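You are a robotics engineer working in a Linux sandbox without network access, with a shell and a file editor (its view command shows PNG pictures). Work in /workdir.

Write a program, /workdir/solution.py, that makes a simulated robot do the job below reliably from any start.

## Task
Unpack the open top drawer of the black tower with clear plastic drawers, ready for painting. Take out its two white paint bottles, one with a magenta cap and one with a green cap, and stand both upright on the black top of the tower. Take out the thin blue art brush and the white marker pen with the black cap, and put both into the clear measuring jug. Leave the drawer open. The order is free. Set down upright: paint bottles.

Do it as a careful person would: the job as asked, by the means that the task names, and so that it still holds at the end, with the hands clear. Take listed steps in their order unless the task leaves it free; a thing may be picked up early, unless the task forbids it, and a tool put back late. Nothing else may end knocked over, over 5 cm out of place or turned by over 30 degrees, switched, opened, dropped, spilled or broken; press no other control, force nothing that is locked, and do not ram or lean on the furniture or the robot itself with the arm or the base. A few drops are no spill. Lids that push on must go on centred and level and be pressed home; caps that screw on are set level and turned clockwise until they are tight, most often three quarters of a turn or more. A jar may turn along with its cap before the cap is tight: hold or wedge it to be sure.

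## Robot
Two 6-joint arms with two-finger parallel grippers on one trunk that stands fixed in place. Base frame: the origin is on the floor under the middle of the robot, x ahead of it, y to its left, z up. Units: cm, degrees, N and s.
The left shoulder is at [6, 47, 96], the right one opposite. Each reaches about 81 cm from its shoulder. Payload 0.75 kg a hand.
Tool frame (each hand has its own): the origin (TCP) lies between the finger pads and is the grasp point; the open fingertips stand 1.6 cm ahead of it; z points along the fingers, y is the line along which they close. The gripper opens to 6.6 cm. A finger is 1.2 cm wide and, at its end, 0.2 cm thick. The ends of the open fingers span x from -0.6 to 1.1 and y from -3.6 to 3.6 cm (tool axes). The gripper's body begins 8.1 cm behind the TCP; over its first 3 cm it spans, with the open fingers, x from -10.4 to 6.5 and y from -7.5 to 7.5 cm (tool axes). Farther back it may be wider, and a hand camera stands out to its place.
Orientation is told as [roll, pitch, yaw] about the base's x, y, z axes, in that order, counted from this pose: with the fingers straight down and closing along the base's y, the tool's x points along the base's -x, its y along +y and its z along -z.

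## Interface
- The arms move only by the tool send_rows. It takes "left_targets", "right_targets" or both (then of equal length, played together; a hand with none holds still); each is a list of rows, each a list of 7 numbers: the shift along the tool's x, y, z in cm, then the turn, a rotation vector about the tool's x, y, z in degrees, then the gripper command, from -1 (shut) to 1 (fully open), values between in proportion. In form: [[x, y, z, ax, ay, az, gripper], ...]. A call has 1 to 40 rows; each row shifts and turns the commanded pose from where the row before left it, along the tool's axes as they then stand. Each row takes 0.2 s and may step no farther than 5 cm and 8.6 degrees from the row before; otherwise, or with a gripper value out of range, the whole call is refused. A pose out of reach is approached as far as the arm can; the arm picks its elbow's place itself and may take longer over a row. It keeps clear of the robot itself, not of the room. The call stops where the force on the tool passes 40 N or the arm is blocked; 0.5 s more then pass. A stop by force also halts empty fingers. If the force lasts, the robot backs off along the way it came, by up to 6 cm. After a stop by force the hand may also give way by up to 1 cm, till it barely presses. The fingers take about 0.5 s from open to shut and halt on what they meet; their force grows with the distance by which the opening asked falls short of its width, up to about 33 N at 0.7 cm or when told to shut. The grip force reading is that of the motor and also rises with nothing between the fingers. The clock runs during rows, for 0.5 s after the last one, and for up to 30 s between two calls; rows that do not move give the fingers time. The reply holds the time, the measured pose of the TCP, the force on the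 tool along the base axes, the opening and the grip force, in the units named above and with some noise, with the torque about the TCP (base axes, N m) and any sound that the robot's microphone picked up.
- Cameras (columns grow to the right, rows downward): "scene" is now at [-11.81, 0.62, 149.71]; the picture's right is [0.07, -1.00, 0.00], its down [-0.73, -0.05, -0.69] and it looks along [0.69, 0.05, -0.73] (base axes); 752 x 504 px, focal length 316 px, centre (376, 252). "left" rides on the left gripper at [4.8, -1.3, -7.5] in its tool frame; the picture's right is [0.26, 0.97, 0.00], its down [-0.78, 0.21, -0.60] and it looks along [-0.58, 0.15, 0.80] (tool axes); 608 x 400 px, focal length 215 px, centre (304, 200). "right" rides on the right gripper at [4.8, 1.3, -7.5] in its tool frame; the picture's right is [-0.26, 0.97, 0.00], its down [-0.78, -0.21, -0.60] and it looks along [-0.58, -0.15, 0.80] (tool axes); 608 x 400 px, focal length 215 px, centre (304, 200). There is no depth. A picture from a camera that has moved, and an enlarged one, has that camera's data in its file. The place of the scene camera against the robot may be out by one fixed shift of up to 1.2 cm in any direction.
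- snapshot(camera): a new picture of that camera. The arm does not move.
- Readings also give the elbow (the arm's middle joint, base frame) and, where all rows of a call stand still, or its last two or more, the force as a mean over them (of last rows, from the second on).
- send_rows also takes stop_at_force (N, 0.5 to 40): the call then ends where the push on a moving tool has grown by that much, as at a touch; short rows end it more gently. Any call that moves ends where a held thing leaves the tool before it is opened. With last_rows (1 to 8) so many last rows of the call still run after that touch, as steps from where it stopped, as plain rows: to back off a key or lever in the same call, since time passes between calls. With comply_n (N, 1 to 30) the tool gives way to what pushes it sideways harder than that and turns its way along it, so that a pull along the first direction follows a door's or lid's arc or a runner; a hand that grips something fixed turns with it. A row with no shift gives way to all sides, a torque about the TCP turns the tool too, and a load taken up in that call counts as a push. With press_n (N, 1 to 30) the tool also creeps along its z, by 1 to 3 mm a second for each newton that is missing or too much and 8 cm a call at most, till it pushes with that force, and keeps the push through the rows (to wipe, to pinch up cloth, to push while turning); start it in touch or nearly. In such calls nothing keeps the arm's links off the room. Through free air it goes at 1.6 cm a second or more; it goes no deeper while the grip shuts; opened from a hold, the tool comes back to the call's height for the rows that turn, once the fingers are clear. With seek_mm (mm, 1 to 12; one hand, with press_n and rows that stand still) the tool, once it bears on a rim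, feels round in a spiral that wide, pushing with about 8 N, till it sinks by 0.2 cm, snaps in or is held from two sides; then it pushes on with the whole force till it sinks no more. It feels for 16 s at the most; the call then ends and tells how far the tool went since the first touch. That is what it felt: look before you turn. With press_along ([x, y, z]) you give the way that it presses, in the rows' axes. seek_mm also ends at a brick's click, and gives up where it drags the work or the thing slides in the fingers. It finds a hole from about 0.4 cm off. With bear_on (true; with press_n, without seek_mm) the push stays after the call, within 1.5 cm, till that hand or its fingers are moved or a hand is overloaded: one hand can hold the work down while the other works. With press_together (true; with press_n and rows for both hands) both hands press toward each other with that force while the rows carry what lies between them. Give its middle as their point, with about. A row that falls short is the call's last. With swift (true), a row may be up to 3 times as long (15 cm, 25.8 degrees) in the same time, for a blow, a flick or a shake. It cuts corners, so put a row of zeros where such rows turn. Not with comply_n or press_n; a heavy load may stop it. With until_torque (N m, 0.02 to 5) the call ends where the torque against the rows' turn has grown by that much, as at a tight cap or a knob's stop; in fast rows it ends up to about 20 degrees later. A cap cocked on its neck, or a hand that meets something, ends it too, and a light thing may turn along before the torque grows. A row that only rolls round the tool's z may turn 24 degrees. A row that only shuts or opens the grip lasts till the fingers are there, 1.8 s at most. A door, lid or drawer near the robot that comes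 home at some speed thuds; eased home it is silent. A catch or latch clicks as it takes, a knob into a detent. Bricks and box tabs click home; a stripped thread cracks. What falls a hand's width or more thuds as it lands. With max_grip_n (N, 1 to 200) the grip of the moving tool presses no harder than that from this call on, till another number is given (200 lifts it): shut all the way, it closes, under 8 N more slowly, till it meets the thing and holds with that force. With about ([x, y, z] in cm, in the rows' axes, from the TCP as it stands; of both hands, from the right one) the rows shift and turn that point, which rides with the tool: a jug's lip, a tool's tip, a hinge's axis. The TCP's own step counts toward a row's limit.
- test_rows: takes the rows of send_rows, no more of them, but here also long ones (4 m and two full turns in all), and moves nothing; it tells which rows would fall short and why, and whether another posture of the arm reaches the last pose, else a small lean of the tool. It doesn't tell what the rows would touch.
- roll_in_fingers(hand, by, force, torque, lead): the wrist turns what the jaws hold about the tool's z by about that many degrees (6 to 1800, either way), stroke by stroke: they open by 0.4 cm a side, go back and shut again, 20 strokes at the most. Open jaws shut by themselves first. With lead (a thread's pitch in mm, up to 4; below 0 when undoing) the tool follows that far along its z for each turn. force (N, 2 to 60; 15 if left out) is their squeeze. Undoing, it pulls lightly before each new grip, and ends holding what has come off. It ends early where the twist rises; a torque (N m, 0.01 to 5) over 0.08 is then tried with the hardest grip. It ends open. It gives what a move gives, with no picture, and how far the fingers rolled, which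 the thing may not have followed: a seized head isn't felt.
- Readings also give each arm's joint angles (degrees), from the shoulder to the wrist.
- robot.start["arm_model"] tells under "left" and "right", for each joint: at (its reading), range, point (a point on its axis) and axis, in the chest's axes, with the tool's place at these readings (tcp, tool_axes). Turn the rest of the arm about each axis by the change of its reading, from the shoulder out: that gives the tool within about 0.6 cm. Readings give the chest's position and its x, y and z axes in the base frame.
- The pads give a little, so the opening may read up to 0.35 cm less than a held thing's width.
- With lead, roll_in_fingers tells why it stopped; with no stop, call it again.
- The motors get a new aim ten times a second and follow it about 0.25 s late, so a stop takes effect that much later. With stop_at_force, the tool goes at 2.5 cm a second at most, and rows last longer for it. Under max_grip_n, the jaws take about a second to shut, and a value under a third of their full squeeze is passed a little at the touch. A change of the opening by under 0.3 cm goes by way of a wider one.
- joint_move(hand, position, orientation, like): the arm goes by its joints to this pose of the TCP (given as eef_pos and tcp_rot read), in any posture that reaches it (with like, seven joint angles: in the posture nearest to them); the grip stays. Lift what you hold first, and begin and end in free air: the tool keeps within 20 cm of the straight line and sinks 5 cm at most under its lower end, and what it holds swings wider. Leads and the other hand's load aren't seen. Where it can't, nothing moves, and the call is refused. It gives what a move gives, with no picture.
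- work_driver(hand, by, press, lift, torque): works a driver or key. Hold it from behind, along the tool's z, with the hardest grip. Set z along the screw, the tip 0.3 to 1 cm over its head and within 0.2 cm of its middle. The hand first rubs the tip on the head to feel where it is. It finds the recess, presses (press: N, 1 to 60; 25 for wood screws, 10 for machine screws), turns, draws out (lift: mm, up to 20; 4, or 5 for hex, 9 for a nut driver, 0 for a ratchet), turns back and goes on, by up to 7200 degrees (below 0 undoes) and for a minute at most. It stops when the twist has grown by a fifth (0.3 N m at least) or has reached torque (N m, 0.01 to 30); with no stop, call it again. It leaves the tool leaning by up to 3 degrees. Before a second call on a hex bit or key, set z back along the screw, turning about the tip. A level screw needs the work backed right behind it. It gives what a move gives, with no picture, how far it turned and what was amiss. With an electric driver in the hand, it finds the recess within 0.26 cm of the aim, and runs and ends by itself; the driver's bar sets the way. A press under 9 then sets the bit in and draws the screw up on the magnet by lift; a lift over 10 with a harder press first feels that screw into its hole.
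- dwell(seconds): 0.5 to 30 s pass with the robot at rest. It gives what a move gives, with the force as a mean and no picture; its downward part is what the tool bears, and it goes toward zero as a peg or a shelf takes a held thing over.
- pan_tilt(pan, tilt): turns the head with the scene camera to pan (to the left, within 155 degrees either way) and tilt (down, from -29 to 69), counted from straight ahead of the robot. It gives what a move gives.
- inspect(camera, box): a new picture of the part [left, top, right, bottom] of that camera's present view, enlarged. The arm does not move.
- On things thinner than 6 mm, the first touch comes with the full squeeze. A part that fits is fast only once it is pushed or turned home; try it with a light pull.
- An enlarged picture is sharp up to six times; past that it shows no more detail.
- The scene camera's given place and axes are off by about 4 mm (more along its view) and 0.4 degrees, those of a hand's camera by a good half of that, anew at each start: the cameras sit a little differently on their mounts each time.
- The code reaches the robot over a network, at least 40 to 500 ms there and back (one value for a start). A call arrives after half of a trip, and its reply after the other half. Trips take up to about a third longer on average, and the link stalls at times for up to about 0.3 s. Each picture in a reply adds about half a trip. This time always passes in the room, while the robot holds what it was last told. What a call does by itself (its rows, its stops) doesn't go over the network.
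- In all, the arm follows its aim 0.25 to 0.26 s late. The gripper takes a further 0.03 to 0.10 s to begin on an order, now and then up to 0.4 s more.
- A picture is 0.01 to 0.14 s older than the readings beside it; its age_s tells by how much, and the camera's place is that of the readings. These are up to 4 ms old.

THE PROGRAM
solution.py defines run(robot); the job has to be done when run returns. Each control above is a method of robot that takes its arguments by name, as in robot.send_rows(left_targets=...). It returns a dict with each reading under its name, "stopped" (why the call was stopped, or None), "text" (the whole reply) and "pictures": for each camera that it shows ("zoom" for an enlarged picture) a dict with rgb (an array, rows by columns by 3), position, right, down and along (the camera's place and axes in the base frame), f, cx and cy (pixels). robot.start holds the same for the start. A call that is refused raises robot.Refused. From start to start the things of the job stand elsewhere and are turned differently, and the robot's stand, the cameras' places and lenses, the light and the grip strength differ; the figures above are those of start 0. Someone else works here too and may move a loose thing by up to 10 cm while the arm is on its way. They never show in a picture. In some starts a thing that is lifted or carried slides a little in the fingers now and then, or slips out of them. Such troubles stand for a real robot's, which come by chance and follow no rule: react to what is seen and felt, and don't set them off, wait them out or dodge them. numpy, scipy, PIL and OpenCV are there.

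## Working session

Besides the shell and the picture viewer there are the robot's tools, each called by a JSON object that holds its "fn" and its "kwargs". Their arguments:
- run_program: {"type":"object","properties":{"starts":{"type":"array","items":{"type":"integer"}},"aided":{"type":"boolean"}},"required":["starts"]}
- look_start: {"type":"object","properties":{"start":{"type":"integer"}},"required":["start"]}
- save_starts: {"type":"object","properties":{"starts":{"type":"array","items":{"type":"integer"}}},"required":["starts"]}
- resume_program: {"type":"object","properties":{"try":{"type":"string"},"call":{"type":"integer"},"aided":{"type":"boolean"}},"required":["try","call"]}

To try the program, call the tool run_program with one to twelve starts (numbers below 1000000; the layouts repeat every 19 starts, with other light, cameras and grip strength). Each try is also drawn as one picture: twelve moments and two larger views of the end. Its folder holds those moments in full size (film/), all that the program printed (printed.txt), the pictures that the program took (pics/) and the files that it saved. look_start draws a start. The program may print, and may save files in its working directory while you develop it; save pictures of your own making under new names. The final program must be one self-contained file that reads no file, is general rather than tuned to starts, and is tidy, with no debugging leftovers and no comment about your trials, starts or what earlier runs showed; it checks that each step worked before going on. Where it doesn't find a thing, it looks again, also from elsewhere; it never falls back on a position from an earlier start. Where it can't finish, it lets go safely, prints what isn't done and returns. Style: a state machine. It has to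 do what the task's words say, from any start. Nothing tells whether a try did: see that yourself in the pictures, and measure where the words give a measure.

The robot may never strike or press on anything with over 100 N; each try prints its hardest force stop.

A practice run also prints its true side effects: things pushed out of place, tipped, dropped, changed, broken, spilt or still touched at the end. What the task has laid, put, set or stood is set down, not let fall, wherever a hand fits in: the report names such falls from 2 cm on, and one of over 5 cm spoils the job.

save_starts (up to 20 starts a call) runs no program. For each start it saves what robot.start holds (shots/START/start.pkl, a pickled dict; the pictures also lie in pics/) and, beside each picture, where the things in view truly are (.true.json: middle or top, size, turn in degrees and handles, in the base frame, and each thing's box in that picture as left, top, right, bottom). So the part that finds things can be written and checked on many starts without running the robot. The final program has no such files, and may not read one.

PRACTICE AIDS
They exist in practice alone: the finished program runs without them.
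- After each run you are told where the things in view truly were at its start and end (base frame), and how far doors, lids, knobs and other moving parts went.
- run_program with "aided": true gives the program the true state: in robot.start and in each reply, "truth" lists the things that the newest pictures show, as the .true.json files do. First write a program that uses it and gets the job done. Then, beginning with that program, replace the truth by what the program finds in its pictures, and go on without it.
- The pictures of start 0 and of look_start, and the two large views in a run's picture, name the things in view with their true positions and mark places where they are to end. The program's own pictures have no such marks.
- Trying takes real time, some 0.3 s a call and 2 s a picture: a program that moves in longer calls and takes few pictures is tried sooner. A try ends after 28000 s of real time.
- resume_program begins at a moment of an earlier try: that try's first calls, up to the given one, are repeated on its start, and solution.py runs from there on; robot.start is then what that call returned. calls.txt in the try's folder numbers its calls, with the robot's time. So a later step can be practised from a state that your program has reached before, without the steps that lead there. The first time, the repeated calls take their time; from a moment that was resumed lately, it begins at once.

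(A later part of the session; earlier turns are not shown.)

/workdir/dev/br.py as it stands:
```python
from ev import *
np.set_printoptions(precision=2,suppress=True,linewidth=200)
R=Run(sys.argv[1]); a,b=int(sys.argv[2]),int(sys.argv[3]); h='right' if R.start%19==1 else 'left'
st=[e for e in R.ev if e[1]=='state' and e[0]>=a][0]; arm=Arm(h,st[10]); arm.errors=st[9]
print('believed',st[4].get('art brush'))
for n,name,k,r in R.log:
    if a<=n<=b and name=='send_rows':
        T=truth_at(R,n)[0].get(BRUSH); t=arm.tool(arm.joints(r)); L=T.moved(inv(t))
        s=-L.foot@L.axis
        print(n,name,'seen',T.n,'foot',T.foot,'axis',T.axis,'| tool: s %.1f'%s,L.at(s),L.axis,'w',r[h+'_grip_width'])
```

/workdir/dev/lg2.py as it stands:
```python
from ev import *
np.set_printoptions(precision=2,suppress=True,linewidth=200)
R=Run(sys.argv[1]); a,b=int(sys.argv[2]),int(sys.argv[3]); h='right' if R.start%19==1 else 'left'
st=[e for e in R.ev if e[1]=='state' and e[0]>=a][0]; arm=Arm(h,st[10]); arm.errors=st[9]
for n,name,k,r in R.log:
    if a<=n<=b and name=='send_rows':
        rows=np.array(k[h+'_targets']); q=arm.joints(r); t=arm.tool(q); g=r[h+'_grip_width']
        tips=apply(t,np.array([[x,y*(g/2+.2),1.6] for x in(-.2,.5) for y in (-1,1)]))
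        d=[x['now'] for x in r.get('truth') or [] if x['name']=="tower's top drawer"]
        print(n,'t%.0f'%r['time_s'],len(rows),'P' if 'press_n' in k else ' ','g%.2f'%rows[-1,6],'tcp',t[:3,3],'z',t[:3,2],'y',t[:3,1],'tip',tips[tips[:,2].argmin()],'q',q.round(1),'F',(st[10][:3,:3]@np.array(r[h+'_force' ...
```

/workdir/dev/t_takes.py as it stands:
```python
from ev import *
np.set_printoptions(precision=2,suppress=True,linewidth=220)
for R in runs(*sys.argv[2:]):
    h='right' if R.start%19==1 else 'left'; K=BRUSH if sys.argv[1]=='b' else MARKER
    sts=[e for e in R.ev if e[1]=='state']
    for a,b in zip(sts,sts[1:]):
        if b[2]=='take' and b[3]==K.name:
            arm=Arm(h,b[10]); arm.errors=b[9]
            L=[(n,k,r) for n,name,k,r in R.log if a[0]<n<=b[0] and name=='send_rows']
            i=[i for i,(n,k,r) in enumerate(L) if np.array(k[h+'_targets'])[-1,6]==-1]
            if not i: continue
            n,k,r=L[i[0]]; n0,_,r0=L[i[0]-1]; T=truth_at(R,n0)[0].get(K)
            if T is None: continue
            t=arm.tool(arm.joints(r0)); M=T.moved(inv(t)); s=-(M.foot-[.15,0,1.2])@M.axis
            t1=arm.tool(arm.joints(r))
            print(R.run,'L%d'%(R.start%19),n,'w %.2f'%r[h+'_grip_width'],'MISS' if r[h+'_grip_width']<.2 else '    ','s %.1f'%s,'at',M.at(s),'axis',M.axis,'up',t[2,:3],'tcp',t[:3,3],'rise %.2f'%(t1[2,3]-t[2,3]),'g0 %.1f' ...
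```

{"fn": "run_program", "kwargs": {"starts": [49,51,39,87,106,125,89,108,107,112,77,96], "aided": true}}

```text
start 49: the program ran to its end; ended at 373 s after 136 calls; force stops 0; side effects: none; picture: runs/021_start49/film.png
truly, at the start (base frame, cm): magenta paint bottle middle [38.0, 12.1, 73.9], turned 89.0 degrees; sea green paint bottle middle [45.0, 28.6, 73.9], turned 74.0 degrees; art brush middle [58.5, 14.3, 67.0], turned -111.0 degrees; measuring jug middle [53.1, -1.9, 95.2], turned 6.0 degrees; marker pen middle [34.7, 20.5, 67.5], turned 135.0 degrees; lid middle [38.0, 12.1, 80.8], turned 89.0 degrees; lid middle [45.0, 28.6, 80.8], turned 74.0 degrees
truly, at the end (base frame, cm): magenta paint bottle middle [62.1, 12.3, 95.4], turned 168.0 degrees; sea green paint bottle middle [64.9, 19.9, 95.4], turned -30.0 degrees; art brush middle [52.8, -3.8, 97.8], turned -84.0 degrees; measuring jug middle [53.1, -1.9, 95.2], turned 6.0 degrees; marker pen middle [51.9, -4.2, 95.1], turned 24.0 degrees; lid middle [64.9, 19.9, 102.2], turned -30.0 degrees; lid middle [62.1, 12.3, 102.2], turned 168.0 degrees; marker cap middle [51.5, -1.9, 90.6], turned 24.0 degrees; tower's top drawer middle [45.7, 17.9, 72.9], slid to 27.86 (shut 0.0, open 30.4)
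truly, parts that move: tower's top drawer slides from 0 (shut) to 304 (open) mm: 280 at the start, 278.6 to 280.3 on the way, 278.6 at the end; tower's second drawer slides from 0 (shut) to 304 (open) mm: 0 at the start, 0 to 0 on the way, 0 at the end; tower's third drawer slides from 0 (shut) to 304 (open) mm: 0 at the start, 0 to 0 on the way, 0 at the end
take_aim: the art brush is not where it was
All four things are in their places.

start 51: the program ran to its end; ended at 427 s after 135 calls; force stops 0; side effects: none; picture: runs/021_start51/film.png
truly, at the start (base frame, cm): magenta paint bottle middle [40.2, 4.8, 73.9], turned 74.0 degrees; plastic drawer tower top top [66.0, -2.3, 88.0], turned -135.0 degrees; sea green paint bottle middle [54.2, 30.1, 73.9], turned -57.0 degrees; art brush middle [58.1, 15.2, 67.0], turned 66.0 degrees; measuring jug middle [51.9, -1.3, 95.2], turned -100.0 degrees; marker pen middle [34.7, 20.5, 67.5], turned 135.0 degrees
truly, at the end (base frame, cm): magenta paint bottle middle [63.4, 12.9, 95.4], turned 113.0 degrees; plastic drawer tower top top [66.0, -2.3, 88.0], turned -135.0 degrees; sea green paint bottle middle [65.2, 20.5, 95.4], turned -142.0 degrees; art brush middle [50.1, 4.4, 99.5], turned 129.0 degrees; measuring jug middle [51.9, -1.3, 95.2], turned -100.0 degrees; marker pen middle [53.9, 0.1, 95.0], turned 43.0 degrees; lid middle [65.2, 20.5, 102.2], turned -142.0 degrees; lid middle [63.4, 12.9, 102.2], turned 113.0 degrees; tower's top drawer middle [45.8, 17.8, 72.9], slid to 27.72 (shut 0.0, open 30.4); marker cap middle [51.2, 0.0, 90.7], turned 43.0 degrees
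truly, parts that move: tower's top drawer slides from 0 (shut) to 304 (open) mm: 280 at the start, 277.2 to 280.5 on the way, 277.2 at the end; tower's second drawer slides from 0 (shut) to 304 (open) mm: 0 at the start, 0 to 0 on the way, 0 at the end; tower's third drawer slides from 0 (shut) to 304 (open) mm: 0 at the start, 0 to 0 on the way, 0 at the end
All four things are in their places.

start 39: the program ran to its end; ended at 405 s after 160 calls; force stops 0; side effects: none; picture: runs/021_start39/film.png
truly, at the start (base frame, cm): magenta paint bottle middle [44.2, -28.7, 73.9], turned -67.0 degrees; plastic drawer tower top top [55.0, -48.3, 88.0], turned -180.0 degrees; sea green paint bottle middle [63.0, -22.3, 73.9], turned -117.0 degrees; art brush middle [55.5, -19.9, 67.0], turned 90.0 degrees; measuring jug middle [47.0, -41.8, 95.2], turned 8.0 degrees; marker pen middle [49.1, -10.0, 67.5], turned 90.0 degrees; lid middle [44.2, -28.7, 80.8], turned -67.0 degrees
truly, at the end (base frame, cm): magenta paint bottle middle [66.4, -37.2, 95.4], turned 15.0 degrees; plastic drawer tower top top [55.0, -48.3, 88.0], turned -180.0 degrees; sea green paint bottle middle [43.5, -60.3, 95.4], turned -144.0 degrees; art brush middle [47.5, -43.5, 97.9], turned -80.0 degrees; measuring jug middle [47.1, -41.8, 95.2], turned 8.0 degrees; marker pen middle [46.0, -43.9, 95.1], turned 47.0 degrees; marker cap middle [45.0, -41.8, 90.6], turned 47.0 degrees; lid middle [43.5, -60.3, 102.2], turned -144.0 degrees; lid middle [66.4, -37.2, 102.2], turned 15.0 degrees
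truly, parts that move: tower's top drawer slides from 0 (shut) to 304 (open) mm: 280 at the start, 280 to 282.3 on the way, 282.2 at the end; tower's second drawer slides from 0 (shut) to 304 (open) mm: 0 at the start, 0 to 0 on the way, 0 at the end
All four things are in their places.

start 87: the program ran to its end; ended at 381 s after 135 calls; force stops 0; side effects: none; picture: runs/021_start87/film.png
truly, at the start (base frame, cm): magenta paint bottle middle [38.0, 12.1, 73.9], turned 89.0 degrees; plastic drawer tower top top [66.0, -2.3, 88.0], turned -135.0 degrees; sea green paint bottle middle [45.0, 28.6, 73.9], turned 74.0 degrees; art brush middle [58.5, 14.3, 67.0], turned -111.0 degrees; measuring jug middle [53.1, -1.9, 95.2], turned 6.0 degrees; marker pen middle [34.7, 20.5, 67.5], turned 135.0 degrees; lid middle [38.0, 12.1, 80.8], turned 89.0 degrees; lid middle [45.0, 28.6, 80.8], turned 74.0 degrees
truly, at the end (base frame, cm): magenta paint bottle middle [60.6, 11.5, 95.4], turned 171.0 degrees; plastic drawer tower top top [66.0, -2.3, 88.0], turned -135.0 degrees; sea green paint bottle middle [65.4, 18.2, 95.4], turned -28.0 degrees; art brush middle [52.6, -3.7, 97.7], turned 99.0 degrees; measuring jug middle [53.2, -1.9, 95.2], turned 6.0 degrees; marker pen middle [51.8, -4.3, 95.2], turned 25.0 degrees; lid middle [60.6, 11.5, 102.2], turned 171.0 degrees; lid middle [65.4, 18.2, 102.2], turned -28.0 degrees; marker cap middle [51.3, -2.1, 90.6], turned 25.0 degrees; tower's top drawer middle [45.7, 17.9, 72.9], slid to 27.83 (shut 0.0, open 30.4)
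truly, parts that move: tower's top drawer slides from 0 (shut) to 304 (open) mm: 280 at the start, 278.3 to 280.3 on the way, 278.3 at the end; tower's second drawer slides from 0 (shut) to 304 (open) mm: 0 at the start, 0 to 0 on the way, 0 at the end; tower's third drawer slides from 0 (shut) to 304 (open) mm: 0 at the start, 0 to 0 on the way, 0 at the end
All four things are in their places.

start 106: the program ran to its end; ended at 356 s after 135 calls; force stops 0; side effects: none; picture: runs/021_start106/film.png
truly, at the start (base frame, cm): magenta paint bottle middle [38.0, 12.1, 73.9], turned 89.0 degrees; sea green paint bottle middle [45.0, 28.6, 73.9], turned 74.0 degrees; art brush middle [58.5, 14.3, 67.0], turned -111.0 degrees; measuring jug middle [53.1, -1.9, 95.2], turned 6.0 degrees; marker pen middle [34.7, 20.5, 67.5], turned 135.0 degrees; lid middle [38.0, 12.1, 80.8], turned 89.0 degrees; lid middle [45.0, 28.6, 80.8], turned 74.0 degrees
truly, at the end (base frame, cm): magenta paint bottle middle [61.8, 12.1, 95.4], turned 169.0 degrees; plastic drawer tower top top [66.0, -2.3, 88.0], turned -135.0 degrees; sea green paint bottle middle [65.3, 19.4, 95.4], turned -30.0 degrees; art brush middle [53.2, -3.0, 97.6], turned 142.0 degrees; measuring jug middle [53.2, -1.9, 95.2], turned 6.0 degrees; marker pen middle [52.8, -3.8, 95.1], turned 25.0 degrees; lid middle [61.8, 12.1, 102.2], turned 169.0 degrees; lid middle [65.3, 19.4, 102.2], turned -30.0 degrees; marker cap middle [51.6, -1.8, 90.6], turned 25.0 degrees; tower's top drawer middle [45.8, 17.8, 72.9], slid to 27.66 (shut 0.0, open 30.4)
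truly, parts that move: tower's top drawer slides from 0 (shut) to 304 (open) mm: 280 at the start, 276.6 to 280.4 on the way, 276.6 at the end; tower's second drawer slides from 0 (shut) to 304 (open) mm: 0 at the start, 0 to 0 on the way, 0 at the end; tower's third drawer slides from 0 (shut) to 304 (open) mm: 0 at the start, 0 to 0 on the way, 0 at the end
All four things are in their places.

start 125: the program ran to its end; ended at 740 s after 264 calls; force stops 0; side effects: tower drawer4 was changed; picture: runs/021_start125/film.png
truly, at the start (base frame, cm): magenta paint bottle middle [38.0, 12.1, 73.9], turned 89.0 degrees; sea green paint bottle middle [45.0, 28.6, 73.9], turned 74.0 degrees; art brush middle [58.5, 14.3, 67.0], turned -111.0 degrees; measuring jug middle [53.1, -1.9, 95.2], turned 6.0 degrees; marker pen middle [34.7, 20.5, 67.5], turned 135.0 degrees; lid middle [38.0, 12.1, 80.8], turned 89.0 degrees; lid middle [45.0, 28.6, 80.8], turned 74.0 degrees
truly, at the end (base frame, cm): magenta paint bottle middle [61.7, 11.8, 95.4], turned 145.0 degrees; plastic drawer tower top top [66.0, -2.3, 88.0], turned -135.0 degrees; sea green paint bottle middle [65.8, 18.9, 95.4], turned -34.0 degrees; art brush middle [61.4, 12.8, 67.0], turned -105.0 degrees; measuring jug middle [53.2, -1.9, 95.2], turned 6.0 degrees; marker pen middle [52.0, -4.1, 95.1], turned 24.0 degrees; lid middle [65.8, 18.9, 102.2], turned -34.0 degrees; lid middle [61.7, 11.8, 102.2], turned 145.0 degrees; tower's top drawer middle [46.5, 17.1, 72.9], slid to 26.69 (shut 0.0, open 30.4); marker cap middle [51.0, -2.1, 90.6], turned 24.0 degrees
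truly, parts that move: tower's top drawer slides from 0 (shut) to 304 (open) mm: 280 at the start, 266.4 to 280.3 on the way, 266.9 at the end; tower's second drawer slides from 0 (shut) to 304 (open) mm: 0 at the start, 0 to 0 on the way, 0 at the end; tower's third drawer slides from 0 (shut) to 304 (open) mm: 0 at the start, 0 to 0 on the way, 0 at the end
take: the fingers have missed the art brush
take: the fingers have missed the art brush
take: the fingers have missed the art brush
take: the fingers have missed the art brush
take: the fingers have missed the art brush
take: the fingers have missed the art brush
take: the fingers have missed the art brush
Not done: art brush

start 89: the program ran to its end; ended at 376 s after 135 calls; force stops 0; side effects: none; picture: runs/021_start89/film.png
truly, at the start (base frame, cm): magenta paint bottle middle [40.2, 4.8, 73.9], turned 74.0 degrees; sea green paint bottle middle [54.2, 30.1, 73.9], turned -57.0 degrees; art brush middle [58.1, 15.2, 67.0], turned 66.0 degrees; measuring jug middle [51.9, -1.3, 95.2], turned -100.0 degrees; marker pen middle [34.7, 20.5, 67.5], turned 135.0 degrees
truly, at the end (base frame, cm): magenta paint bottle middle [62.9, 11.9, 95.4], turned 117.0 degrees; plastic drawer tower top top [66.0, -2.3, 88.0], turned -135.0 degrees; sea green paint bottle middle [65.4, 19.7, 95.4], turned -143.0 degrees; art brush middle [48.6, 2.0, 99.0], turned 150.0 degrees; measuring jug middle [51.9, -1.3, 95.2], turned -100.0 degrees; marker pen middle [53.8, 0.9, 95.0], turned 45.0 degrees; lid middle [65.4, 19.7, 102.2], turned -143.0 degrees; lid middle [62.9, 11.9, 102.2], turned 117.0 degrees; tower's top drawer middle [45.8, 17.9, 72.9], slid to 27.77 (shut 0.0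, open 30.4); marker cap middle [51.6, -0.5, 90.7], turned 45.0 degrees
truly, parts that move: tower's top drawer slides from 0 (shut) to 304 (open) mm: 280 at the start, 277.7 to 280.1 on the way, 277.7 at the end; tower's second drawer slides from 0 (shut) to 304 (open) mm: 0 at the start, 0 to 0 on the way, 0 at the end; tower's third drawer slides from 0 (shut) to 304 (open) mm: 0 at the start, 0 to 0 on the way, 0 at the end
All four things are in their places.

start 108: the program ran to its end; ended at 357 s after 133 calls; force stops 0; side effects: none; picture: runs/021_start108/film.png
truly, at the start (base frame, cm): magenta paint bottle middle [40.2, 4.8, 73.9], turned 74.0 degrees; plastic drawer tower top top [66.0, -2.3, 88.0], turned -135.0 degrees; sea green paint bottle middle [54.2, 30.1, 73.9], turned -57.0 degrees; art brush middle [58.1, 15.2, 67.0], turned 66.0 degrees; measuring jug middle [51.9, -1.3, 95.2], turned -100.0 degrees; marker pen middle [34.7, 20.5, 67.5], turned 135.0 degrees
truly, at the end (base frame, cm): magenta paint bottle middle [63.0, 12.2, 95.4], turned 119.0 degrees; plastic drawer tower top top [66.0, -2.3, 88.0], turned -135.0 degrees; sea green paint bottle middle [65.7, 20.0, 95.4], turned -145.0 degrees; art brush middle [51.1, 4.7, 99.3], turned 101.0 degrees; measuring jug middle [51.9, -1.3, 95.2], turned -100.0 degrees; marker pen middle [54.1, 0.2, 95.1], turned 46.0 degrees; lid middle [65.7, 20.0, 102.2], turned -145.0 degrees; lid middle [63.0, 12.2, 102.2], turned 119.0 degrees; tower's top drawer middle [45.8, 17.9, 72.9], slid to 27.77 (shut 0.0, open 30.4); marker cap middle [51.7, 0.1, 90.6], turned 46.0 degrees
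truly, parts that move: tower's top drawer slides from 0 (shut) to 304 (open) mm: 280 at the start, 277.6 to 280 on the way, 277.7 at the end; tower's second drawer slides from 0 (shut) to 304 (open) mm: 0 at the start, 0 to 0 on the way, 0 at the end; tower's third drawer slides from 0 (shut) to 304 (open) mm: 0 at the start, 0 to 0 on the way, 0 at the end
All four things are in their places.

start 107: the program ran to its end; ended at 378 s after 148 calls; force stops 0; side effects: tower drawer4 was changed; picture: runs/021_start107/film.png
truly, at the start (base frame, cm): magenta paint bottle middle [42.4, 7.1, 73.9], turned -70.0 degrees; plastic drawer tower top top [66.0, -2.3, 88.0], turned -135.0 degrees; sea green paint bottle middle [56.4, 24.0, 73.9], turned 175.0 degrees; art brush middle [58.0, 14.9, 67.0], turned 38.0 degrees; measuring jug middle [60.0, 3.3, 95.2], turned -143.0 degrees; marker pen middle [34.7, 20.5, 67.5], turned 135.0 degrees
truly, at the end (base frame, cm): magenta paint bottle middle [65.6, 16.5, 95.4], turned -43.0 degrees; sea green paint bottle middle [46.9, -1.4, 95.4], turned 145.0 degrees; art brush middle [57.1, 6.8, 99.6], turned 159.0 degrees; measuring jug middle [60.0, 3.3, 95.2], turned -143.0 degrees; marker pen middle [63.3, 3.7, 95.2], turned 55.0 degrees; lid middle [65.6, 16.5, 102.2], turned -43.0 degrees; lid middle [46.9, -1.4, 102.2], turned 145.0 degrees; tower's top drawer middle [46.7, 17.0, 72.9], slid to 26.45 (shut 0.0, open 30.4); marker cap middle [61.0, 3.8, 90.6], turned 55.0 degrees
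truly, parts that move: tower's top drawer slides from 0 (shut) to 304 (open) mm: 280 at the start, 264.5 to 280.1 on the way, 264.5 at the end; tower's second drawer slides from 0 (shut) to 304 (open) mm: 0 at the start, 0 to 0 on the way, 0 at the end; tower's third drawer slides from 0 (shut) to 304 (open) mm: 0 at the start, 0 to 0 on the way, 0 at the end
take: the fingers have missed the art brush
All four things are in their places.

start 112: the program ran to its end; ended at 335 s after 134 calls; force stops 0; side effects: none; picture: runs/021_start112/film.png
truly, at the start (base frame, cm): magenta paint bottle middle [35.8, 6.4, 73.9], turned -33.0 degrees; sea green paint bottle middle [47.0, 19.4, 73.9], turned 11.0 degrees; art brush middle [57.8, 13.5, 67.0], turned -154.0 degrees; measuring jug middle [56.5, 2.6, 95.2], turned 174.0 degrees; marker pen middle [34.7, 20.5, 67.5], turned 135.0 degrees
truly, at the end (base frame, cm): magenta paint bottle middle [64.9, 14.9, 95.4], turned 54.0 degrees; sea green paint bottle middle [46.6, -2.7, 95.4], turned -15.0 degrees; art brush middle [55.0, 3.1, 98.1], turned 130.0 degrees; measuring jug middle [56.5, 2.6, 95.2], turned 174.0 degrees; marker pen middle [58.9, 2.6, 94.1], turned 61.0 degrees; lid middle [46.6, -2.7, 102.2], turned -15.0 degrees; lid middle [64.9, 14.9, 102.2], turned 54.0 degrees; marker cap middle [55.5, 3.8, 90.5], turned 61.0 degrees; tower's top drawer middle [45.7, 18.0, 72.9], slid to 27.89 (shut 0.0, open 30.4)
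truly, parts that move: tower's top drawer slides from 0 (shut) to 304 (open) mm: 280 at the start, 278.9 to 280.1 on the way, 278.9 at the end; tower's second drawer slides from 0 (shut) to 304 (open) mm: 0 at the start, 0 to 0 on the way, 0 at the end; tower's third drawer slides from 0 (shut) to 304 (open) mm: 0 at the start, 0 to 0 on the way, 0 at the end
All four things are in their places.

start 77: the program ran to its end; ended at 455 s after 162 calls; force stops 0; side effects: none; picture: runs/021_start77/film.png
truly, at the start (base frame, cm): magenta paint bottle middle [44.2, -28.7, 73.9], turned -67.0 degrees; plastic drawer tower top top [55.0, -48.3, 88.0], turned -180.0 degrees; sea green paint bottle middle [63.0, -22.3, 73.9], turned -117.0 degrees; art brush middle [55.5, -19.9, 67.0], turned 90.0 degrees; measuring jug middle [47.0, -41.8, 95.2], turned 8.0 degrees; marker pen middle [49.1, -10.0, 67.5], turned 90.0 degrees
truly, at the end (base frame, cm): magenta paint bottle middle [67.1, -36.7, 95.4], turned 20.0 degrees; sea green paint bottle middle [42.2, -61.5, 95.4], turned -156.0 degrees; art brush middle [46.3, -43.8, 97.8], turned -54.0 degrees; measuring jug middle [47.1, -41.8, 95.2], turned 9.0 degrees; marker pen middle [45.3, -42.8, 93.4], turned -82.0 degrees; marker cap middle [48.5, -43.5, 97.3], turned -82.0 degrees; lid middle [42.2, -61.5, 102.2], turned -156.0 degrees; lid middle [67.1, -36.7, 102.2], turned 20.0 degrees
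truly, parts that move: tower's top drawer slides from 0 (shut) to 304 (open) mm: 280 at the start, 280 to 281.8 on the way, 281.8 at the end; tower's second drawer slides from 0 (shut) to 304 (open) mm: 0 at the start, 0 to 0 on the way, 0 at the end
All four things are in their places.

start 96: the program ran to its end; ended at 563 s after 199 calls; force stops 0; side effects: none; picture: runs/021_start96/film.png
truly, at the start (base frame, cm): magenta paint bottle middle [44.2, -28.7, 73.9], turned -67.0 degrees; plastic drawer tower top top [55.0, -48.3, 88.0], turned -180.0 degrees; sea green paint bottle middle [63.0, -22.3, 73.9], turned -117.0 degrees; art brush middle [55.5, -19.9, 67.0], turned 90.0 degrees; measuring jug middle [47.0, -41.8, 95.2], turned 8.0 degrees; marker pen middle [49.1, -10.0, 67.5], turned 90.0 degrees; lid middle [44.2, -28.7, 80.8], turned -67.0 degrees
truly, at the end (base frame, cm): magenta paint bottle middle [66.7, -37.1, 95.4], turned 21.0 degrees; plastic drawer tower top top [55.0, -48.3, 88.0], turned -180.0 degrees; sea green paint bottle middle [43.0, -60.7, 95.4], turned -147.0 degrees; art brush middle [46.4, -43.8, 97.7], turned -55.0 degrees; measuring jug middle [47.1, -41.8, 95.2], turned 9.0 degrees; marker pen middle [46.9, -43.3, 94.2], turned -175.0 degrees; marker cap middle [48.5, -44.6, 98.8], turned -175.0 degrees; lid middle [43.0, -60.7, 102.2], turned -147.0 degrees; lid middle [66.7, -37.1, 102.2], turned 21.0 degrees
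truly, parts that move: tower's top drawer slides from 0 (shut) to 304 (open) mm: 280 at the start, 280 to 282.3 on the way, 282.3 at the end; tower's second drawer slides from 0 (shut) to 304 (open) mm: 0 at the start, 0 to 0 on the way, 0 at the end
take: stopped in row 5 (right hand): the held thing left the tool; the commanded pose is now the measured one
take: the marker pen has left the fingers
survey: stopped in row 1 (right hand): the held thing left the tool; the commanded pose is now the measured one
All four things are in their places.
```

```bash
cd /workdir/dev; python3 t_takes.py b 021 | cut -c5-200; grep -n "== take art\|best_grasp\|best_detour" ../runs/021_start107/trace.txt | tail -6;  grep -n "== take art\|best_grasp\|best_detour" ../runs/021_start125/trace.txt | sed -n 5,11p
```

```text
start106 L11 115 w 0.47      s 7.5 at [ 0.26 -0.03  1.75] axis [-0.98 -0.03  0.2 ] up [-0.19  0.42 -0.89] tcp [18.9  -9.69 68.61] rise -0.03 g0 1.0
start107 L12 113 w 0.01 MISS s 6.7 at [-3.57 -5.1  -2.21] axis [ 0.67 -0.68  0.29] up [ 0.59  0.16 -0.79] tcp [18.69 -1.91 67.91] rise -0.02 g0 1.7
start107 L12 128 w 0.66      s 15.8 at [ 0.16 -0.28  0.84] axis [1.   0.01 0.01] up [ 0.06  0.05 -1.  ] tcp [27.72 -8.71 68.1 ] rise -0.04 g0 3.8
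start108 L13 114 w 0.68      s 16.0 at [ 0.14 -0.09  1.19] axis [ 0.99 -0.17  0.01] up [ 0.07  0.32 -0.94] tcp [ 20.06 -10.69  68.14] rise -0.02 g0 1.0
start112 L17 114 w 0.63      s 15.8 at [0.1  0.17 1.32] axis [-0.89  0.07 -0.46] up [ 0.46  0.2  -0.86] tcp [19.01 -0.54 68.06] rise -0.04 g0 1.6
start125 L11 114 w 0.00 MISS s 7.6 at [0.25 0.52 1.72] axis [-0.98 -0.02  0.2 ] up [-0.19  0.42 -0.89] tcp [19.33 -9.46 68.35] rise -0.20 g0 1.1
start125 L11 138 w 0.01 MISS s 7.1 at [0.21 0.15 1.51] axis [-0.98 -0.02  0.2 ] up [-0.19  0.42 -0.89] tcp [ 18.98 -10.06  68.32] rise 0.38 g0 1.1
start125 L11 162 w 0.03 MISS s 5.6 at [-0.01 -0.19  1.9 ] axis [-0.95  0.26 -0.14] up [ 0.16  0.42 -0.89] tcp [ 18.45 -11.47  68.21] rise -0.28 g0 1.0
start125 L11 187 w 0.01 MISS s 5.5 at [0.08 0.24 2.01] axis [-0.96  0.23 -0.15] up [ 0.17  0.43 -0.89] tcp [ 18.39 -11.52  68.29] rise -0.27 g0 0.9
start125 L11 212 w 0.01 MISS s 5.7 at [0.08 0.06 1.85] axis [-0.96  0.26 -0.12] up [ 0.16  0.42 -0.89] tcp [ 18.07 -11.47  68.26] rise -0.16 g0 1.1
start125 L11 235 w 0.00 MISS s 5.6 at [-0.05 -0.15  2.19] axis [-0.96  0.22 -0.16] up [ 0.15  0.45 -0.88] tcp [ 17.69 -11.53  68.37] rise -0.38 g0 0.9
start125 L11 259 w 0.01 MISS s 7.0 at [0.35 0.54 2.05] axis [-0.94  0.33  0.02] up [ 0.06  0.41 -0.91] tcp [ 17.2  -10.46  68.34] rise 0.01 g0 1.0
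start39 L1 140 w 0.67      s 16.3 at [0.14 0.21 1.34] axis [ 1.    0.07 -0.04] up [-0.06  0.25 -0.97] tcp [33.6   0.03 68.25] rise -0.01 g0 1.6
start49 L11 117 w 0.71      s 15.5 at [ 0.15 -0.23  1.34] axis [ 1.   -0.03 -0.07] up [-0.07 -0.23 -0.97] tcp [21.41 -2.56 68.26] rise -0.01 g0 1.7
start51 L13 115 w 0.65      s 16.1 at [ 0.12 -0.21  1.45] axis [ 0.99 -0.17 -0.  ] up [ 0.06  0.35 -0.94] tcp [ 19.9  -10.98  68.43] rise -0.04 g0 1.0
start77 L1 142 w 0.67      s 16.0 at [ 0.15 -0.57  1.13] axis [-1.   -0.01  0.08] up [-0.07 -0.16 -0.98] tcp [33.43  0.25 68.03] rise -0.01 g0 1.7
start87 L11 115 w 0.52      s 7.7 at [0.25 0.   1.65] axis [-0.98 -0.    0.21] up [-0.19  0.42 -0.89] tcp [18.97 -9.6  68.51] rise -0.05 g0 0.9
start89 L13 115 w 0.68      s 16.0 at [ 0.11 -0.18  1.48] axis [ 0.98 -0.21 -0.01] up [ 0.07  0.34 -0.94] tcp [ 19.97 -10.83  68.45] rise -0.11 g0 1.1
start96 L1 179 w 0.67      s 16.0 at [0.12 0.32 1.16] axis [ 0.99  0.09 -0.04] up [-0.07  0.26 -0.96] tcp [33.24  0.11 68.04] rise -0.04 g0 1.7
110:[64]    best_grasp [ 0.   11.4  67.    0.86 -0.43  3.4  -0.33] cost 18.4
111:[64]    best_detour [ 0.    8.13 88.97  0.    0.38  3.4  -0.79] cost 19.0
170:[99]    best_grasp [ 1.   15.5  54.    0.75 -0.37  2.86 -0.94] cost 12.2
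177:[102] == take art brush
201:[118]    best_grasp [ 0.   15.5  94.    0.24  0.08  2.96  0.01] cost 6.5
208:[121] == take art brush
170:[96]    best_grasp [ 0.   15.5  78.    0.74  1.    3.4   0.02] cost 20.0
171:[96]    best_detour [ 1.    5.62 77.9   0.29 -0.81  3.14 -0.61] cost 16.7
178:[99] == take art brush
203:[119]    best_grasp [ 0.   15.5  78.    0.69  1.    3.22 -0.02] cost 21.3
204:[119]    best_detour [ 1.    5.62 78.55  0.32 -0.83  2.64 -0.58] cost 17.6
211:[122] == take art brush
236:[144]    best_grasp [ 0.   15.5  86.    0.78  1.    2.71 -0.87] cost 26.6
```

```bash
cd /workdir/dev; python3 lg2.py 021_start107 101 115 | cut -c1-190; python3 br.py 021_start107 101 114; echo; python3 lg2.py 021_start125 100 114 | cut -c1-190; python3 br.py 021_start125 100 114;  python3 lg2.py 021_start125 131 138 | cut -c1-190; python3 br.py 021_start125 131 138
```

```text
101 t277 24   g0.31 tcp [20.37 -0.49 73.39] z [-0.34 -0.49 -0.81] y [-0.91  0.39  0.14] tip [22.01 -2.02 71.66] q [-46.8  52.6  78.2  49.7  38.9  70.2] F [17. -1.  7.] w 4.27 [28.01] 
103 t280 8   g0.31 tcp [19.18 -0.43 70.41] z [-0.35 -0.49 -0.8 ] y [-0.9   0.4   0.15] tip [20.77 -2.01 68.66] q [-46.9  58.2  73.7  52.2  37.6  68. ] F [19.  0.  9.] w 4.27 [28.01] 
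104 t281 5   g0.31 tcp [18.58 -1.88 69.19] z [-0.36 -0.49 -0.8 ] y [-0.9   0.4   0.16] tip [20.17 -3.44 67.43] q [-45.2  60.7  71.1  52.2  36.4  69.1] F [19.  1.  9.] w 4.27 [28.01] 
105 t282 2   g0.31 tcp [18.59 -1.94 68.83] z [-0.36 -0.49 -0.8 ] y [-0.9   0.4   0.16] tip [20.18 -3.5  67.07] q [-45.1  61.2  70.8  52.2  36.2  69.1] F [17.  1. 10.] w 4.27 [28.01] 
106 t284 6 P g0.31 tcp [18.5  -2.03 68.18] z [-0.37 -0.49 -0.79] y [-0.9   0.4   0.17] tip [20.09 -3.6  66.4 ] q [-45.1  62.1  70.8  54.5  35.3  66.5] F [ 4.  2. 11.] w 4.32 [27.95] 
107 t286 6 P g0.31 tcp [18.48 -2.05 68.21] z [-0.37 -0.49 -0.79] y [-0.9   0.41  0.17] tip [20.06 -3.64 66.43] q [-45.1  62.1  70.8  54.7  35.3  66.5] F [ 5.  1. 10.] w 4.32 [27.94] 
108 t287 2   g0.31 tcp [18.49 -2.04 68.19] z [-0.37 -0.49 -0.79] y [-0.9   0.41  0.17] tip [20.05 -3.62 66.42] q [-45.1  62.1  70.8  54.6  35.3  66.8] F [-5.  0.  4.] w 4.28 [27.94] 
109 t288 2   g-0.48 tcp [18.63 -1.99 68.04] z [-0.37 -0.49 -0.79] y [-0.9   0.41  0.17] tip [19.04 -3.05 66.48] q [-45.1  62.1  71.1  54.6  35.1  66.6] F [-11.   1.   1.] w 1.7 [27.88] 
110 t289 2   g-0.48 tcp [18.66 -1.92 68.01] z [-0.37 -0.49 -0.79] y [-0.9   0.41  0.17] tip [19.08 -2.98 66.45] q [-45.2  62.1  71.2  54.8  35.1  66.2] F [ 8.  1. 10.] w 1.74 [27.87] 
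111 t291 6 P g-0.48 tcp [18.64 -1.92 67.96] z [-0.37 -0.49 -0.79] y [-0.9   0.41  0.17] tip [19.07 -2.98 66.39] q [-45.2  62.2  71.1  54.8  35.1  66.2] F [10.  1. 11.] w 1.75 [27.86] 
112 t292 2   g-0.48 tcp [18.71 -1.92 67.91] z [-0.37 -0.49 -0.79] y [-0.9   0.41  0.16] tip [19.11 -2.98 66.35] q [-45.2  62.2  71.2  54.8  35.1  66.7] F [-14.   0.  -2.] w 1.69 [27.86] 
113 t293 2   g-1.00 tcp [18.82 -2.12 67.89] z [-0.36 -0.48 -0.79] y [-0.9   0.41  0.16] tip [18.47 -2.82 66.47] q [-44.9  62.   71.6  54.7  34.7  66.7] F [-11.   0.  -1.] w 0.01 [27.68] 
114 t297 14   g-1.00 tcp [20.75  0.28 73.23] z [-0.36 -0.48 -0.8 ] y [-0.9   0.41  0.16] tip [20.41 -0.42 71.8 ] q [-47.5  51.7  80.8  52.1  36.9  67.5] F [-19.  -1. -12.] w 0.01 [27.77] 
115 t305 28   g-1.00 tcp [ 43.34   0.86 110.17] z [-0.16  0.06 -0.99] y [-0.11 -0.99 -0.04] tip [ 43.56   0.7  108.5 ] q [-30.5  -8.2  91.4  -5.7  88.1  18.1] F [-4. -0. -6.] w 0.01 [27.77] 
believed (array([18.94,  3.88, 66.95]), array([-0.12, -0.99,  0.  ]))
101 send_rows seen 101 foot [19.19  4.66 67.  ] axis [-0.12 -0.99  0.  ] | tool: s 5.0 [-3.41  0.81  5.65] [ 0.8  -0.28  0.53] w 4.27
103 send_rows seen 103 foot [22.82  6.1  66.38] axis [ 0.34 -0.94  0.06] | tool: s 5.1 [-4.87 -4.72  0.24] [ 0.67 -0.68  0.3 ] w 4.27
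104 send_rows seen 104 foot [22.82  6.1  66.38] axis [ 0.34 -0.94  0.06] | tool: s 6.2 [-4.67 -5.25 -1.34] [ 0.68 -0.68  0.29] w 4.27
105 send_rows seen 105 foot [22.82  6.1  66.38] axis [ 0.34 -0.94  0.06] | tool: s 6.2 [-4.48 -5.19 -1.63] [ 0.68 -0.68  0.29] w 4.27
106 send_rows seen 106 foot [22.75  6.03 66.38] axis [ 0.34 -0.94  0.06] | tool: s 6.2 [-4.09 -5.07 -2.27] [ 0.68 -0.68  0.29] w 4.32
107 send_rows seen 107 foot [22.75  6.03 66.38] axis [ 0.34 -0.94  0.06] | tool: s 6.2 [-4.12 -5.09 -2.28] [ 0.68 -0.68  0.29] w 4.32
108 send_rows seen 108 foot [22.75  6.03 66.38] axis [ 0.34 -0.94  0.06] | tool: s 6.2 [-4.13 -5.06 -2.28] [ 0.67 -0.68  0.29] w 4.28
109 send_rows seen 109 foot [22.75  6.03 66.38] axis [ 0.34 -0.94  0.06] | tool: s 6.2 [-3.97 -4.93 -2.31] [ 0.67 -0.68  0.29] w 1.7
110 send_rows seen 110 foot [22.67  6.1  66.38] axis [ 0.34 -0.94  0.06] | tool: s 6.2 [-3.9  -4.86 -2.29] [ 0.68 -0.68  0.29] w 1.74
111 send_rows seen 111 foot [22.67  6.1  66.38] axis [ 0.34 -0.94  0.06] | tool: s 6.2 [-3.88 -4.87 -2.34] [ 0.68 -0.68  0.29] w 1.75
112 send_rows seen 112 foot [22.67  6.1  66.38] axis [ 0.34 -0.94  0.06] | tool: s 6.3 [-3.87 -4.78 -2.34] [ 0.67 -0.68  0.29] w 1.69
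113 send_rows seen 113 foot [22.6   6.03 66.38] axis [ 0.34 -0.94  0.06] | tool: s 6.4 [-3.78 -4.69 -2.29] [ 0.67 -0.68  0.29] w 0.01
114 send_rows seen 114 foot [22.6   6.03 66.38] axis [ 0.34 -0.94  0.06] | tool: s 5.1 [-5.43 -3.89  3.53] [ 0.67 -0.68  0.28] w 0.01

100 t290 6   g0.31 tcp [19.93 -9.77 70.96] z [-0.45  0.02 -0.89] y [-0.83 -0.39  0.4 ] tip [21.33 -9.28 68.49] q [-24.2  56.6  71.5 -22.   30.6 109.4] F [16.  6.  8.] w 4.3 [28.03] 
101 t292 5   g0.31 tcp [19.23 -9.55 70.11] z [-0.44  0.02 -0.9 ] y [-0.83 -0.39  0.4 ] tip [20.64 -9.08 67.63] q [-24.8  58.7  68.9 -20.7  30.8 107.9] F [17.  6.  8.] w 4.3 [28.03] 
102 t293 2   g0.31 tcp [19.03 -9.62 69.97] z [-0.45  0.01 -0.89] y [-0.83 -0.39  0.41] tip [20.43 -9.16 67.49] q [-24.8  59.2  68.2 -20.7  30.8 107.9] F [18.  7.  8.] w 4.3 [28.03] 
103 t295 6 P g0.31 tcp [19.07 -9.6  68.98] z [-0.46  0.01 -0.89] y [-0.82 -0.39  0.42] tip [20.42 -9.13 66.47] q [-24.8  60.1  69.  -22.6  28.2 109.6] F [-4. -2.  9.] w 4.3 [28.0] 
104 t297 6 P g0.31 tcp [19.   -9.63 68.97] z [-0.47  0.01 -0.88] y [-0.81 -0.39  0.43] tip [20.31 -9.17 66.46] q [-24.8  60.1  69.2 -23.1  27.6 110. ] F [-3. -2. 11.] w 4.25 [27.9] 
105 t298 2   g0.31 tcp [19.02 -9.63 68.99] z [-0.47  0.01 -0.88] y [-0.81 -0.39  0.43] tip [20.3  -9.18 66.5 ] q [-24.8  60.   69.4 -23.2  27.4 110. ] F [-19.  -7.   2.] w 4.18 [27.9] 
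106 t299 2   g-0.48 tcp [19.31 -9.5  68.72] z [-0.47  0.01 -0.89] y [-0.82 -0.38  0.43] tip [19.59 -9.54 66.77] q [-24.8  60.   69.9 -23.4  27.4 110.9] F [-4. -1.  3.] w 1.7 [27.89] 
107 t300 2   g-0.48 tcp [19.45 -9.48 68.49] z [-0.46  0.01 -0.89] y [-0.82 -0.39  0.42] tip [19.74 -9.52 66.54] q [-24.8  60.2  69.9 -23.1  27.5 110.2] F [16.  5. 11.] w 1.68 [27.89] 
108 t302 6 P g-0.48 tcp [19.4  -9.44 68.44] z [-0.46  0.01 -0.89] y [-0.82 -0.39  0.42] tip [19.69 -9.48 66.48] q [-24.9  60.3  69.8 -22.8  27.4 110. ] F [15.  6. 11.] w 1.69 [27.88] 
109 t303 2   g-0.48 tcp [19.42 -9.47 68.43] z [-0.46  0.01 -0.89] y [-0.82 -0.39  0.42] tip [19.69 -9.52 66.49] q [-24.9  60.3  69.8 -22.6  27.4 109.7] F [-5. -2.  2.] w 1.63 [27.88] 
110 t304 2   g-0.68 tcp [19.47 -9.36 68.4 ] z [-0.46  0.01 -0.89] y [-0.82 -0.39  0.42] tip [19.51 -9.52 66.58] q [-24.9  60.3  69.8 -22.9  27.7 110. ] F [-5. -2.  0.] w 1.06 [27.87] 
111 t306 2   g-0.68 tcp [19.48 -9.41 68.35] z [-0.46  0.01 -0.89] y [-0.82 -0.39  0.42] tip [19.53 -9.57 66.53] q [-24.8  60.4  69.7 -23.2  27.8 110.3] F [18.  8. 12.] w 1.07 [27.87] 
112 t308 6 P g-0.68 tcp [19.32 -9.44 68.35] z [-0.47  0.01 -0.89] y [-0.82 -0.39  0.42] tip [19.35 -9.6  66.53] q [-24.8  60.5  69.7 -23.9  27.2 111.1] F [3. 2. 9.] w 1.07 [27.85] 
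113 t308 2   g-0.68 tcp [19.33 -9.46 68.35] z [-0.46  0.01 -0.89] y [-0.82 -0.39  0.42] tip [19.36 -9.61 66.53] q [-24.8  60.5  69.7 -23.8  27.2 111.1] F [-2.  1.  4.] w 1.07 [27.85] 
114 t310 2   g-1.00 tcp [19.6  -9.44 68.15] z [-0.46  0.01 -0.89] y [-0.82 -0.39  0.42] tip [19.2  -9.81 66.55] q [-24.8  60.4  70.3 -23.5  26.9 110.6] F [-5. -3.  2.] w 0.0 [27.84] 
believed (array([ 21.41, -16.05,  67.07]), array([-0.42,  0.91,  0.  ]))
100 send_rows seen 100 foot [ 21.62 -16.71  67.  ] axis [-0.41  0.91  0.  ] | tool: s 7.0 [ 0.84 -0.42  4.06] [-0.98 -0.02  0.2 ] w 4.3
101 send_rows seen 101 foot [ 21.62 -16.71  67.  ] axis [-0.41  0.91  0.  ] | tool: s 7.5 [ 0.62 -0.59  3.08] [-0.98 -0.02  0.2 ] w 4.3
102 send_rows seen 102 foot [ 21.62 -16.71  67.  ] axis [-0.41  0.91  0.  ] | tool: s 7.5 [ 0.58 -0.74  2.87] [-0.98 -0.02  0.2 ] w 4.3
103 send_rows seen 103 foot [ 21.55 -16.78  67.  ] axis [-0.41  0.91  0.  ] | tool: s 7.6 [ 0.41 -0.24  2.03] [-0.98 -0.02  0.2 ] w 4.3
104 send_rows seen 104 foot [ 21.48 -16.71  67.  ] axis [-0.41  0.91  0.  ] | tool: s 7.5 [ 0.41 -0.28  2.01] [-0.98 -0.03  0.2 ] w 4.25
105 send_rows seen 105 foot [ 21.48 -16.71  67.  ] axis [-0.41  0.91  0.  ] | tool: s 7.5 [ 0.42 -0.28  2.03] [-0.98 -0.03  0.2 ] w 4.18
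106 send_rows seen 106 foot [ 21.48 -16.71  67.  ] axis [-0.41  0.91  0.  ] | tool: s 7.5 [0.39 0.13 1.93] [-0.98 -0.02  0.2 ] w 1.7
107 send_rows seen 107 foot [ 21.48 -16.71  67.  ] axis [-0.41  0.91  0.  ] | tool: s 7.4 [0.35 0.36 1.77] [-0.98 -0.02  0.2 ] w 1.68
108 send_rows seen 108 foot [ 21.48 -16.71  67.  ] axis [-0.41  0.91  0.  ] | tool: s 7.5 [0.33 0.36 1.72] [-0.98 -0.02  0.19] w 1.69
109 send_rows seen 109 foot [ 21.48 -16.71  67.  ] axis [-0.41  0.91  0.  ] | tool: s 7.5 [0.33 0.37 1.71] [-0.98 -0.02  0.19] w 1.63
110 send_rows seen 110 foot [ 21.48 -16.71  67.  ] axis [-0.41  0.91  0.  ] | tool: s 7.5 [0.34 0.46 1.72] [-0.98 -0.02  0.2 ] w 1.06
111 send_rows seen 111 foot [ 21.4  -16.78  67.  ] axis [-0.41  0.91  0.  ] | tool: s 7.5 [0.33 0.56 1.71] [-0.98 -0.02  0.2 ] w 1.07
112 send_rows seen 112 foot [ 21.26 -16.78  67.  ] axis [-0.41  0.91  0.  ] | tool: s 7.5 [0.34 0.52 1.71] [-0.98 -0.02  0.2 ] w 1.07
113 send_rows seen 113 foot [ 21.26 -16.78  67.  ] axis [-0.41  0.91  0.  ] | tool: s 7.5 [0.34 0.52 1.7 ] [-0.98 -0.02  0.2 ] w 1.07
114 send_rows seen 114 foot [ 21.19 -16.85  67.  ] axis [-0.41  0.91  0.  ] | tool: s 7.4 [0.31 0.93 1.67] [-0.98 -0.02  0.2 ] w 0.0
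131 t365 2   g-0.48 tcp [ 18.94 -10.07  68.47] z [-0.46  0.01 -0.89] y [-0.82 -0.39  0.42] tip [ 19.24 -10.09  66.51] q [-24.3  61.4  67.3 -23.3  29.  110.4] F [8. 4. 9.] w 1.72 [27.8] 
132 t367 6 P g-0.48 tcp [ 18.91 -10.17  68.42] z [-0.46  0.01 -0.89] y [-0.82 -0.39  0.42] tip [ 19.21 -10.19  66.45] q [-24.2  61.5  67.3 -23.7  28.7 110.9] F [ 3.  2. 10.] w 1.75 [27.78] 
133 t368 2   g-0.48 tcp [ 18.9  -10.16  68.43] z [-0.46  0.01 -0.89] y [-0.82 -0.39  0.42] tip [ 19.18 -10.19  66.47] q [-24.2  61.5  67.3 -23.8  28.7 110.9] F [-13.  -4.   1.] w 1.69 [27.78
134 t369 2   g-0.68 tcp [ 19.09 -10.1   68.25] z [-0.46  0.01 -0.89] y [-0.82 -0.39  0.42] tip [ 19.12 -10.25  66.43] q [-24.2  61.5  67.6 -23.7  28.7 110.9] F [-10.  -3.   1.] w 1.07 [27.77
135 t370 2   g-0.68 tcp [ 19.   -10.15  68.32] z [-0.46  0.01 -0.89] y [-0.82 -0.39  0.42] tip [ 19.04 -10.3   66.5 ] q [-24.2  61.5  67.5 -23.7  28.6 111. ] F [14.  6. 12.] w 1.08 [27.77] 
136 t372 6 P g-0.68 tcp [ 19.   -10.15  68.32] z [-0.46  0.01 -0.89] y [-0.82 -0.39  0.42] tip [ 19.05 -10.3   66.49] q [-24.2  61.5  67.5 -23.7  28.6 111. ] F [14.  6. 10.] w 1.1 [27.76] 
137 t373 2   g-0.68 tcp [ 18.98 -10.06  68.32] z [-0.46  0.01 -0.89] y [-0.82 -0.39  0.42] tip [ 19.01 -10.21  66.49] q [-24.3  61.5  67.5 -23.6  28.6 110.9] F [5. 2. 3.] w 1.07 [27.76] 
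138 t374 2   g-1.00 tcp [ 18.82 -10.23  68.69] z [-0.47  0.01 -0.88] y [-0.82 -0.39  0.43] tip [ 18.41 -10.6   67.1 ] q [-24.2  61.2  67.4 -23.6  28.6 110.8] F [-1. -1.  3.] w 0.01 [27.76] 
believed (array([ 21.21, -16.39,  66.89]), array([-0.43,  0.9 ,  0.  ]))
131 send_rows seen 131 foot [ 21.19 -16.85  67.  ] axis [-0.41  0.91  0.  ] | tool: s 7.1 [0.33 0.02 1.6 ] [-0.98 -0.02  0.2 ] w 1.72
132 send_rows seen 132 foot [ 21.12 -16.78  67.  ] axis [-0.41  0.91  0.  ] | tool: s 6.9 [0.32 0.   1.54] [-0.98 -0.02  0.2 ] w 1.75
133 send_rows seen 133 foot [ 21.12 -16.78  67.  ] axis [-0.41  0.91  0.  ] | tool: s 7.0 [ 0.32 -0.    1.54] [-0.98 -0.03  0.2 ] w 1.69
134 send_rows seen 134 foot [ 21.12 -16.78  67.  ] axis [-0.41  0.91  0.  ] | tool: s 6.9 [0.29 0.25 1.47] [-0.98 -0.02  0.2 ] w 1.07
135 send_rows seen 135 foot [ 21.12 -16.78  67.  ] axis [-0.41  0.91  0.  ] | tool: s 6.9 [0.3  0.13 1.49] [-0.98 -0.02  0.2 ] w 1.08
136 send_rows seen 136 foot [ 21.12 -16.78  67.  ] axis [-0.41  0.91  0.  ] | tool: s 6.9 [0.3  0.13 1.49] [-0.98 -0.02  0.2 ] w 1.1
137 send_rows seen 137 foot [ 21.12 -16.78  67.  ] axis [-0.41  0.91  0.  ] | tool: s 7.0 [0.3  0.15 1.49] [-0.98 -0.02  0.2 ] w 1.07
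138 send_rows seen 138 foot [ 21.16 -16.77  65.83] axis [-0.5   0.86  0.1 ] | tool: s 7.1 [0.42 0.2  2.49] [-0.98  0.11  0.16] w 0.01
```

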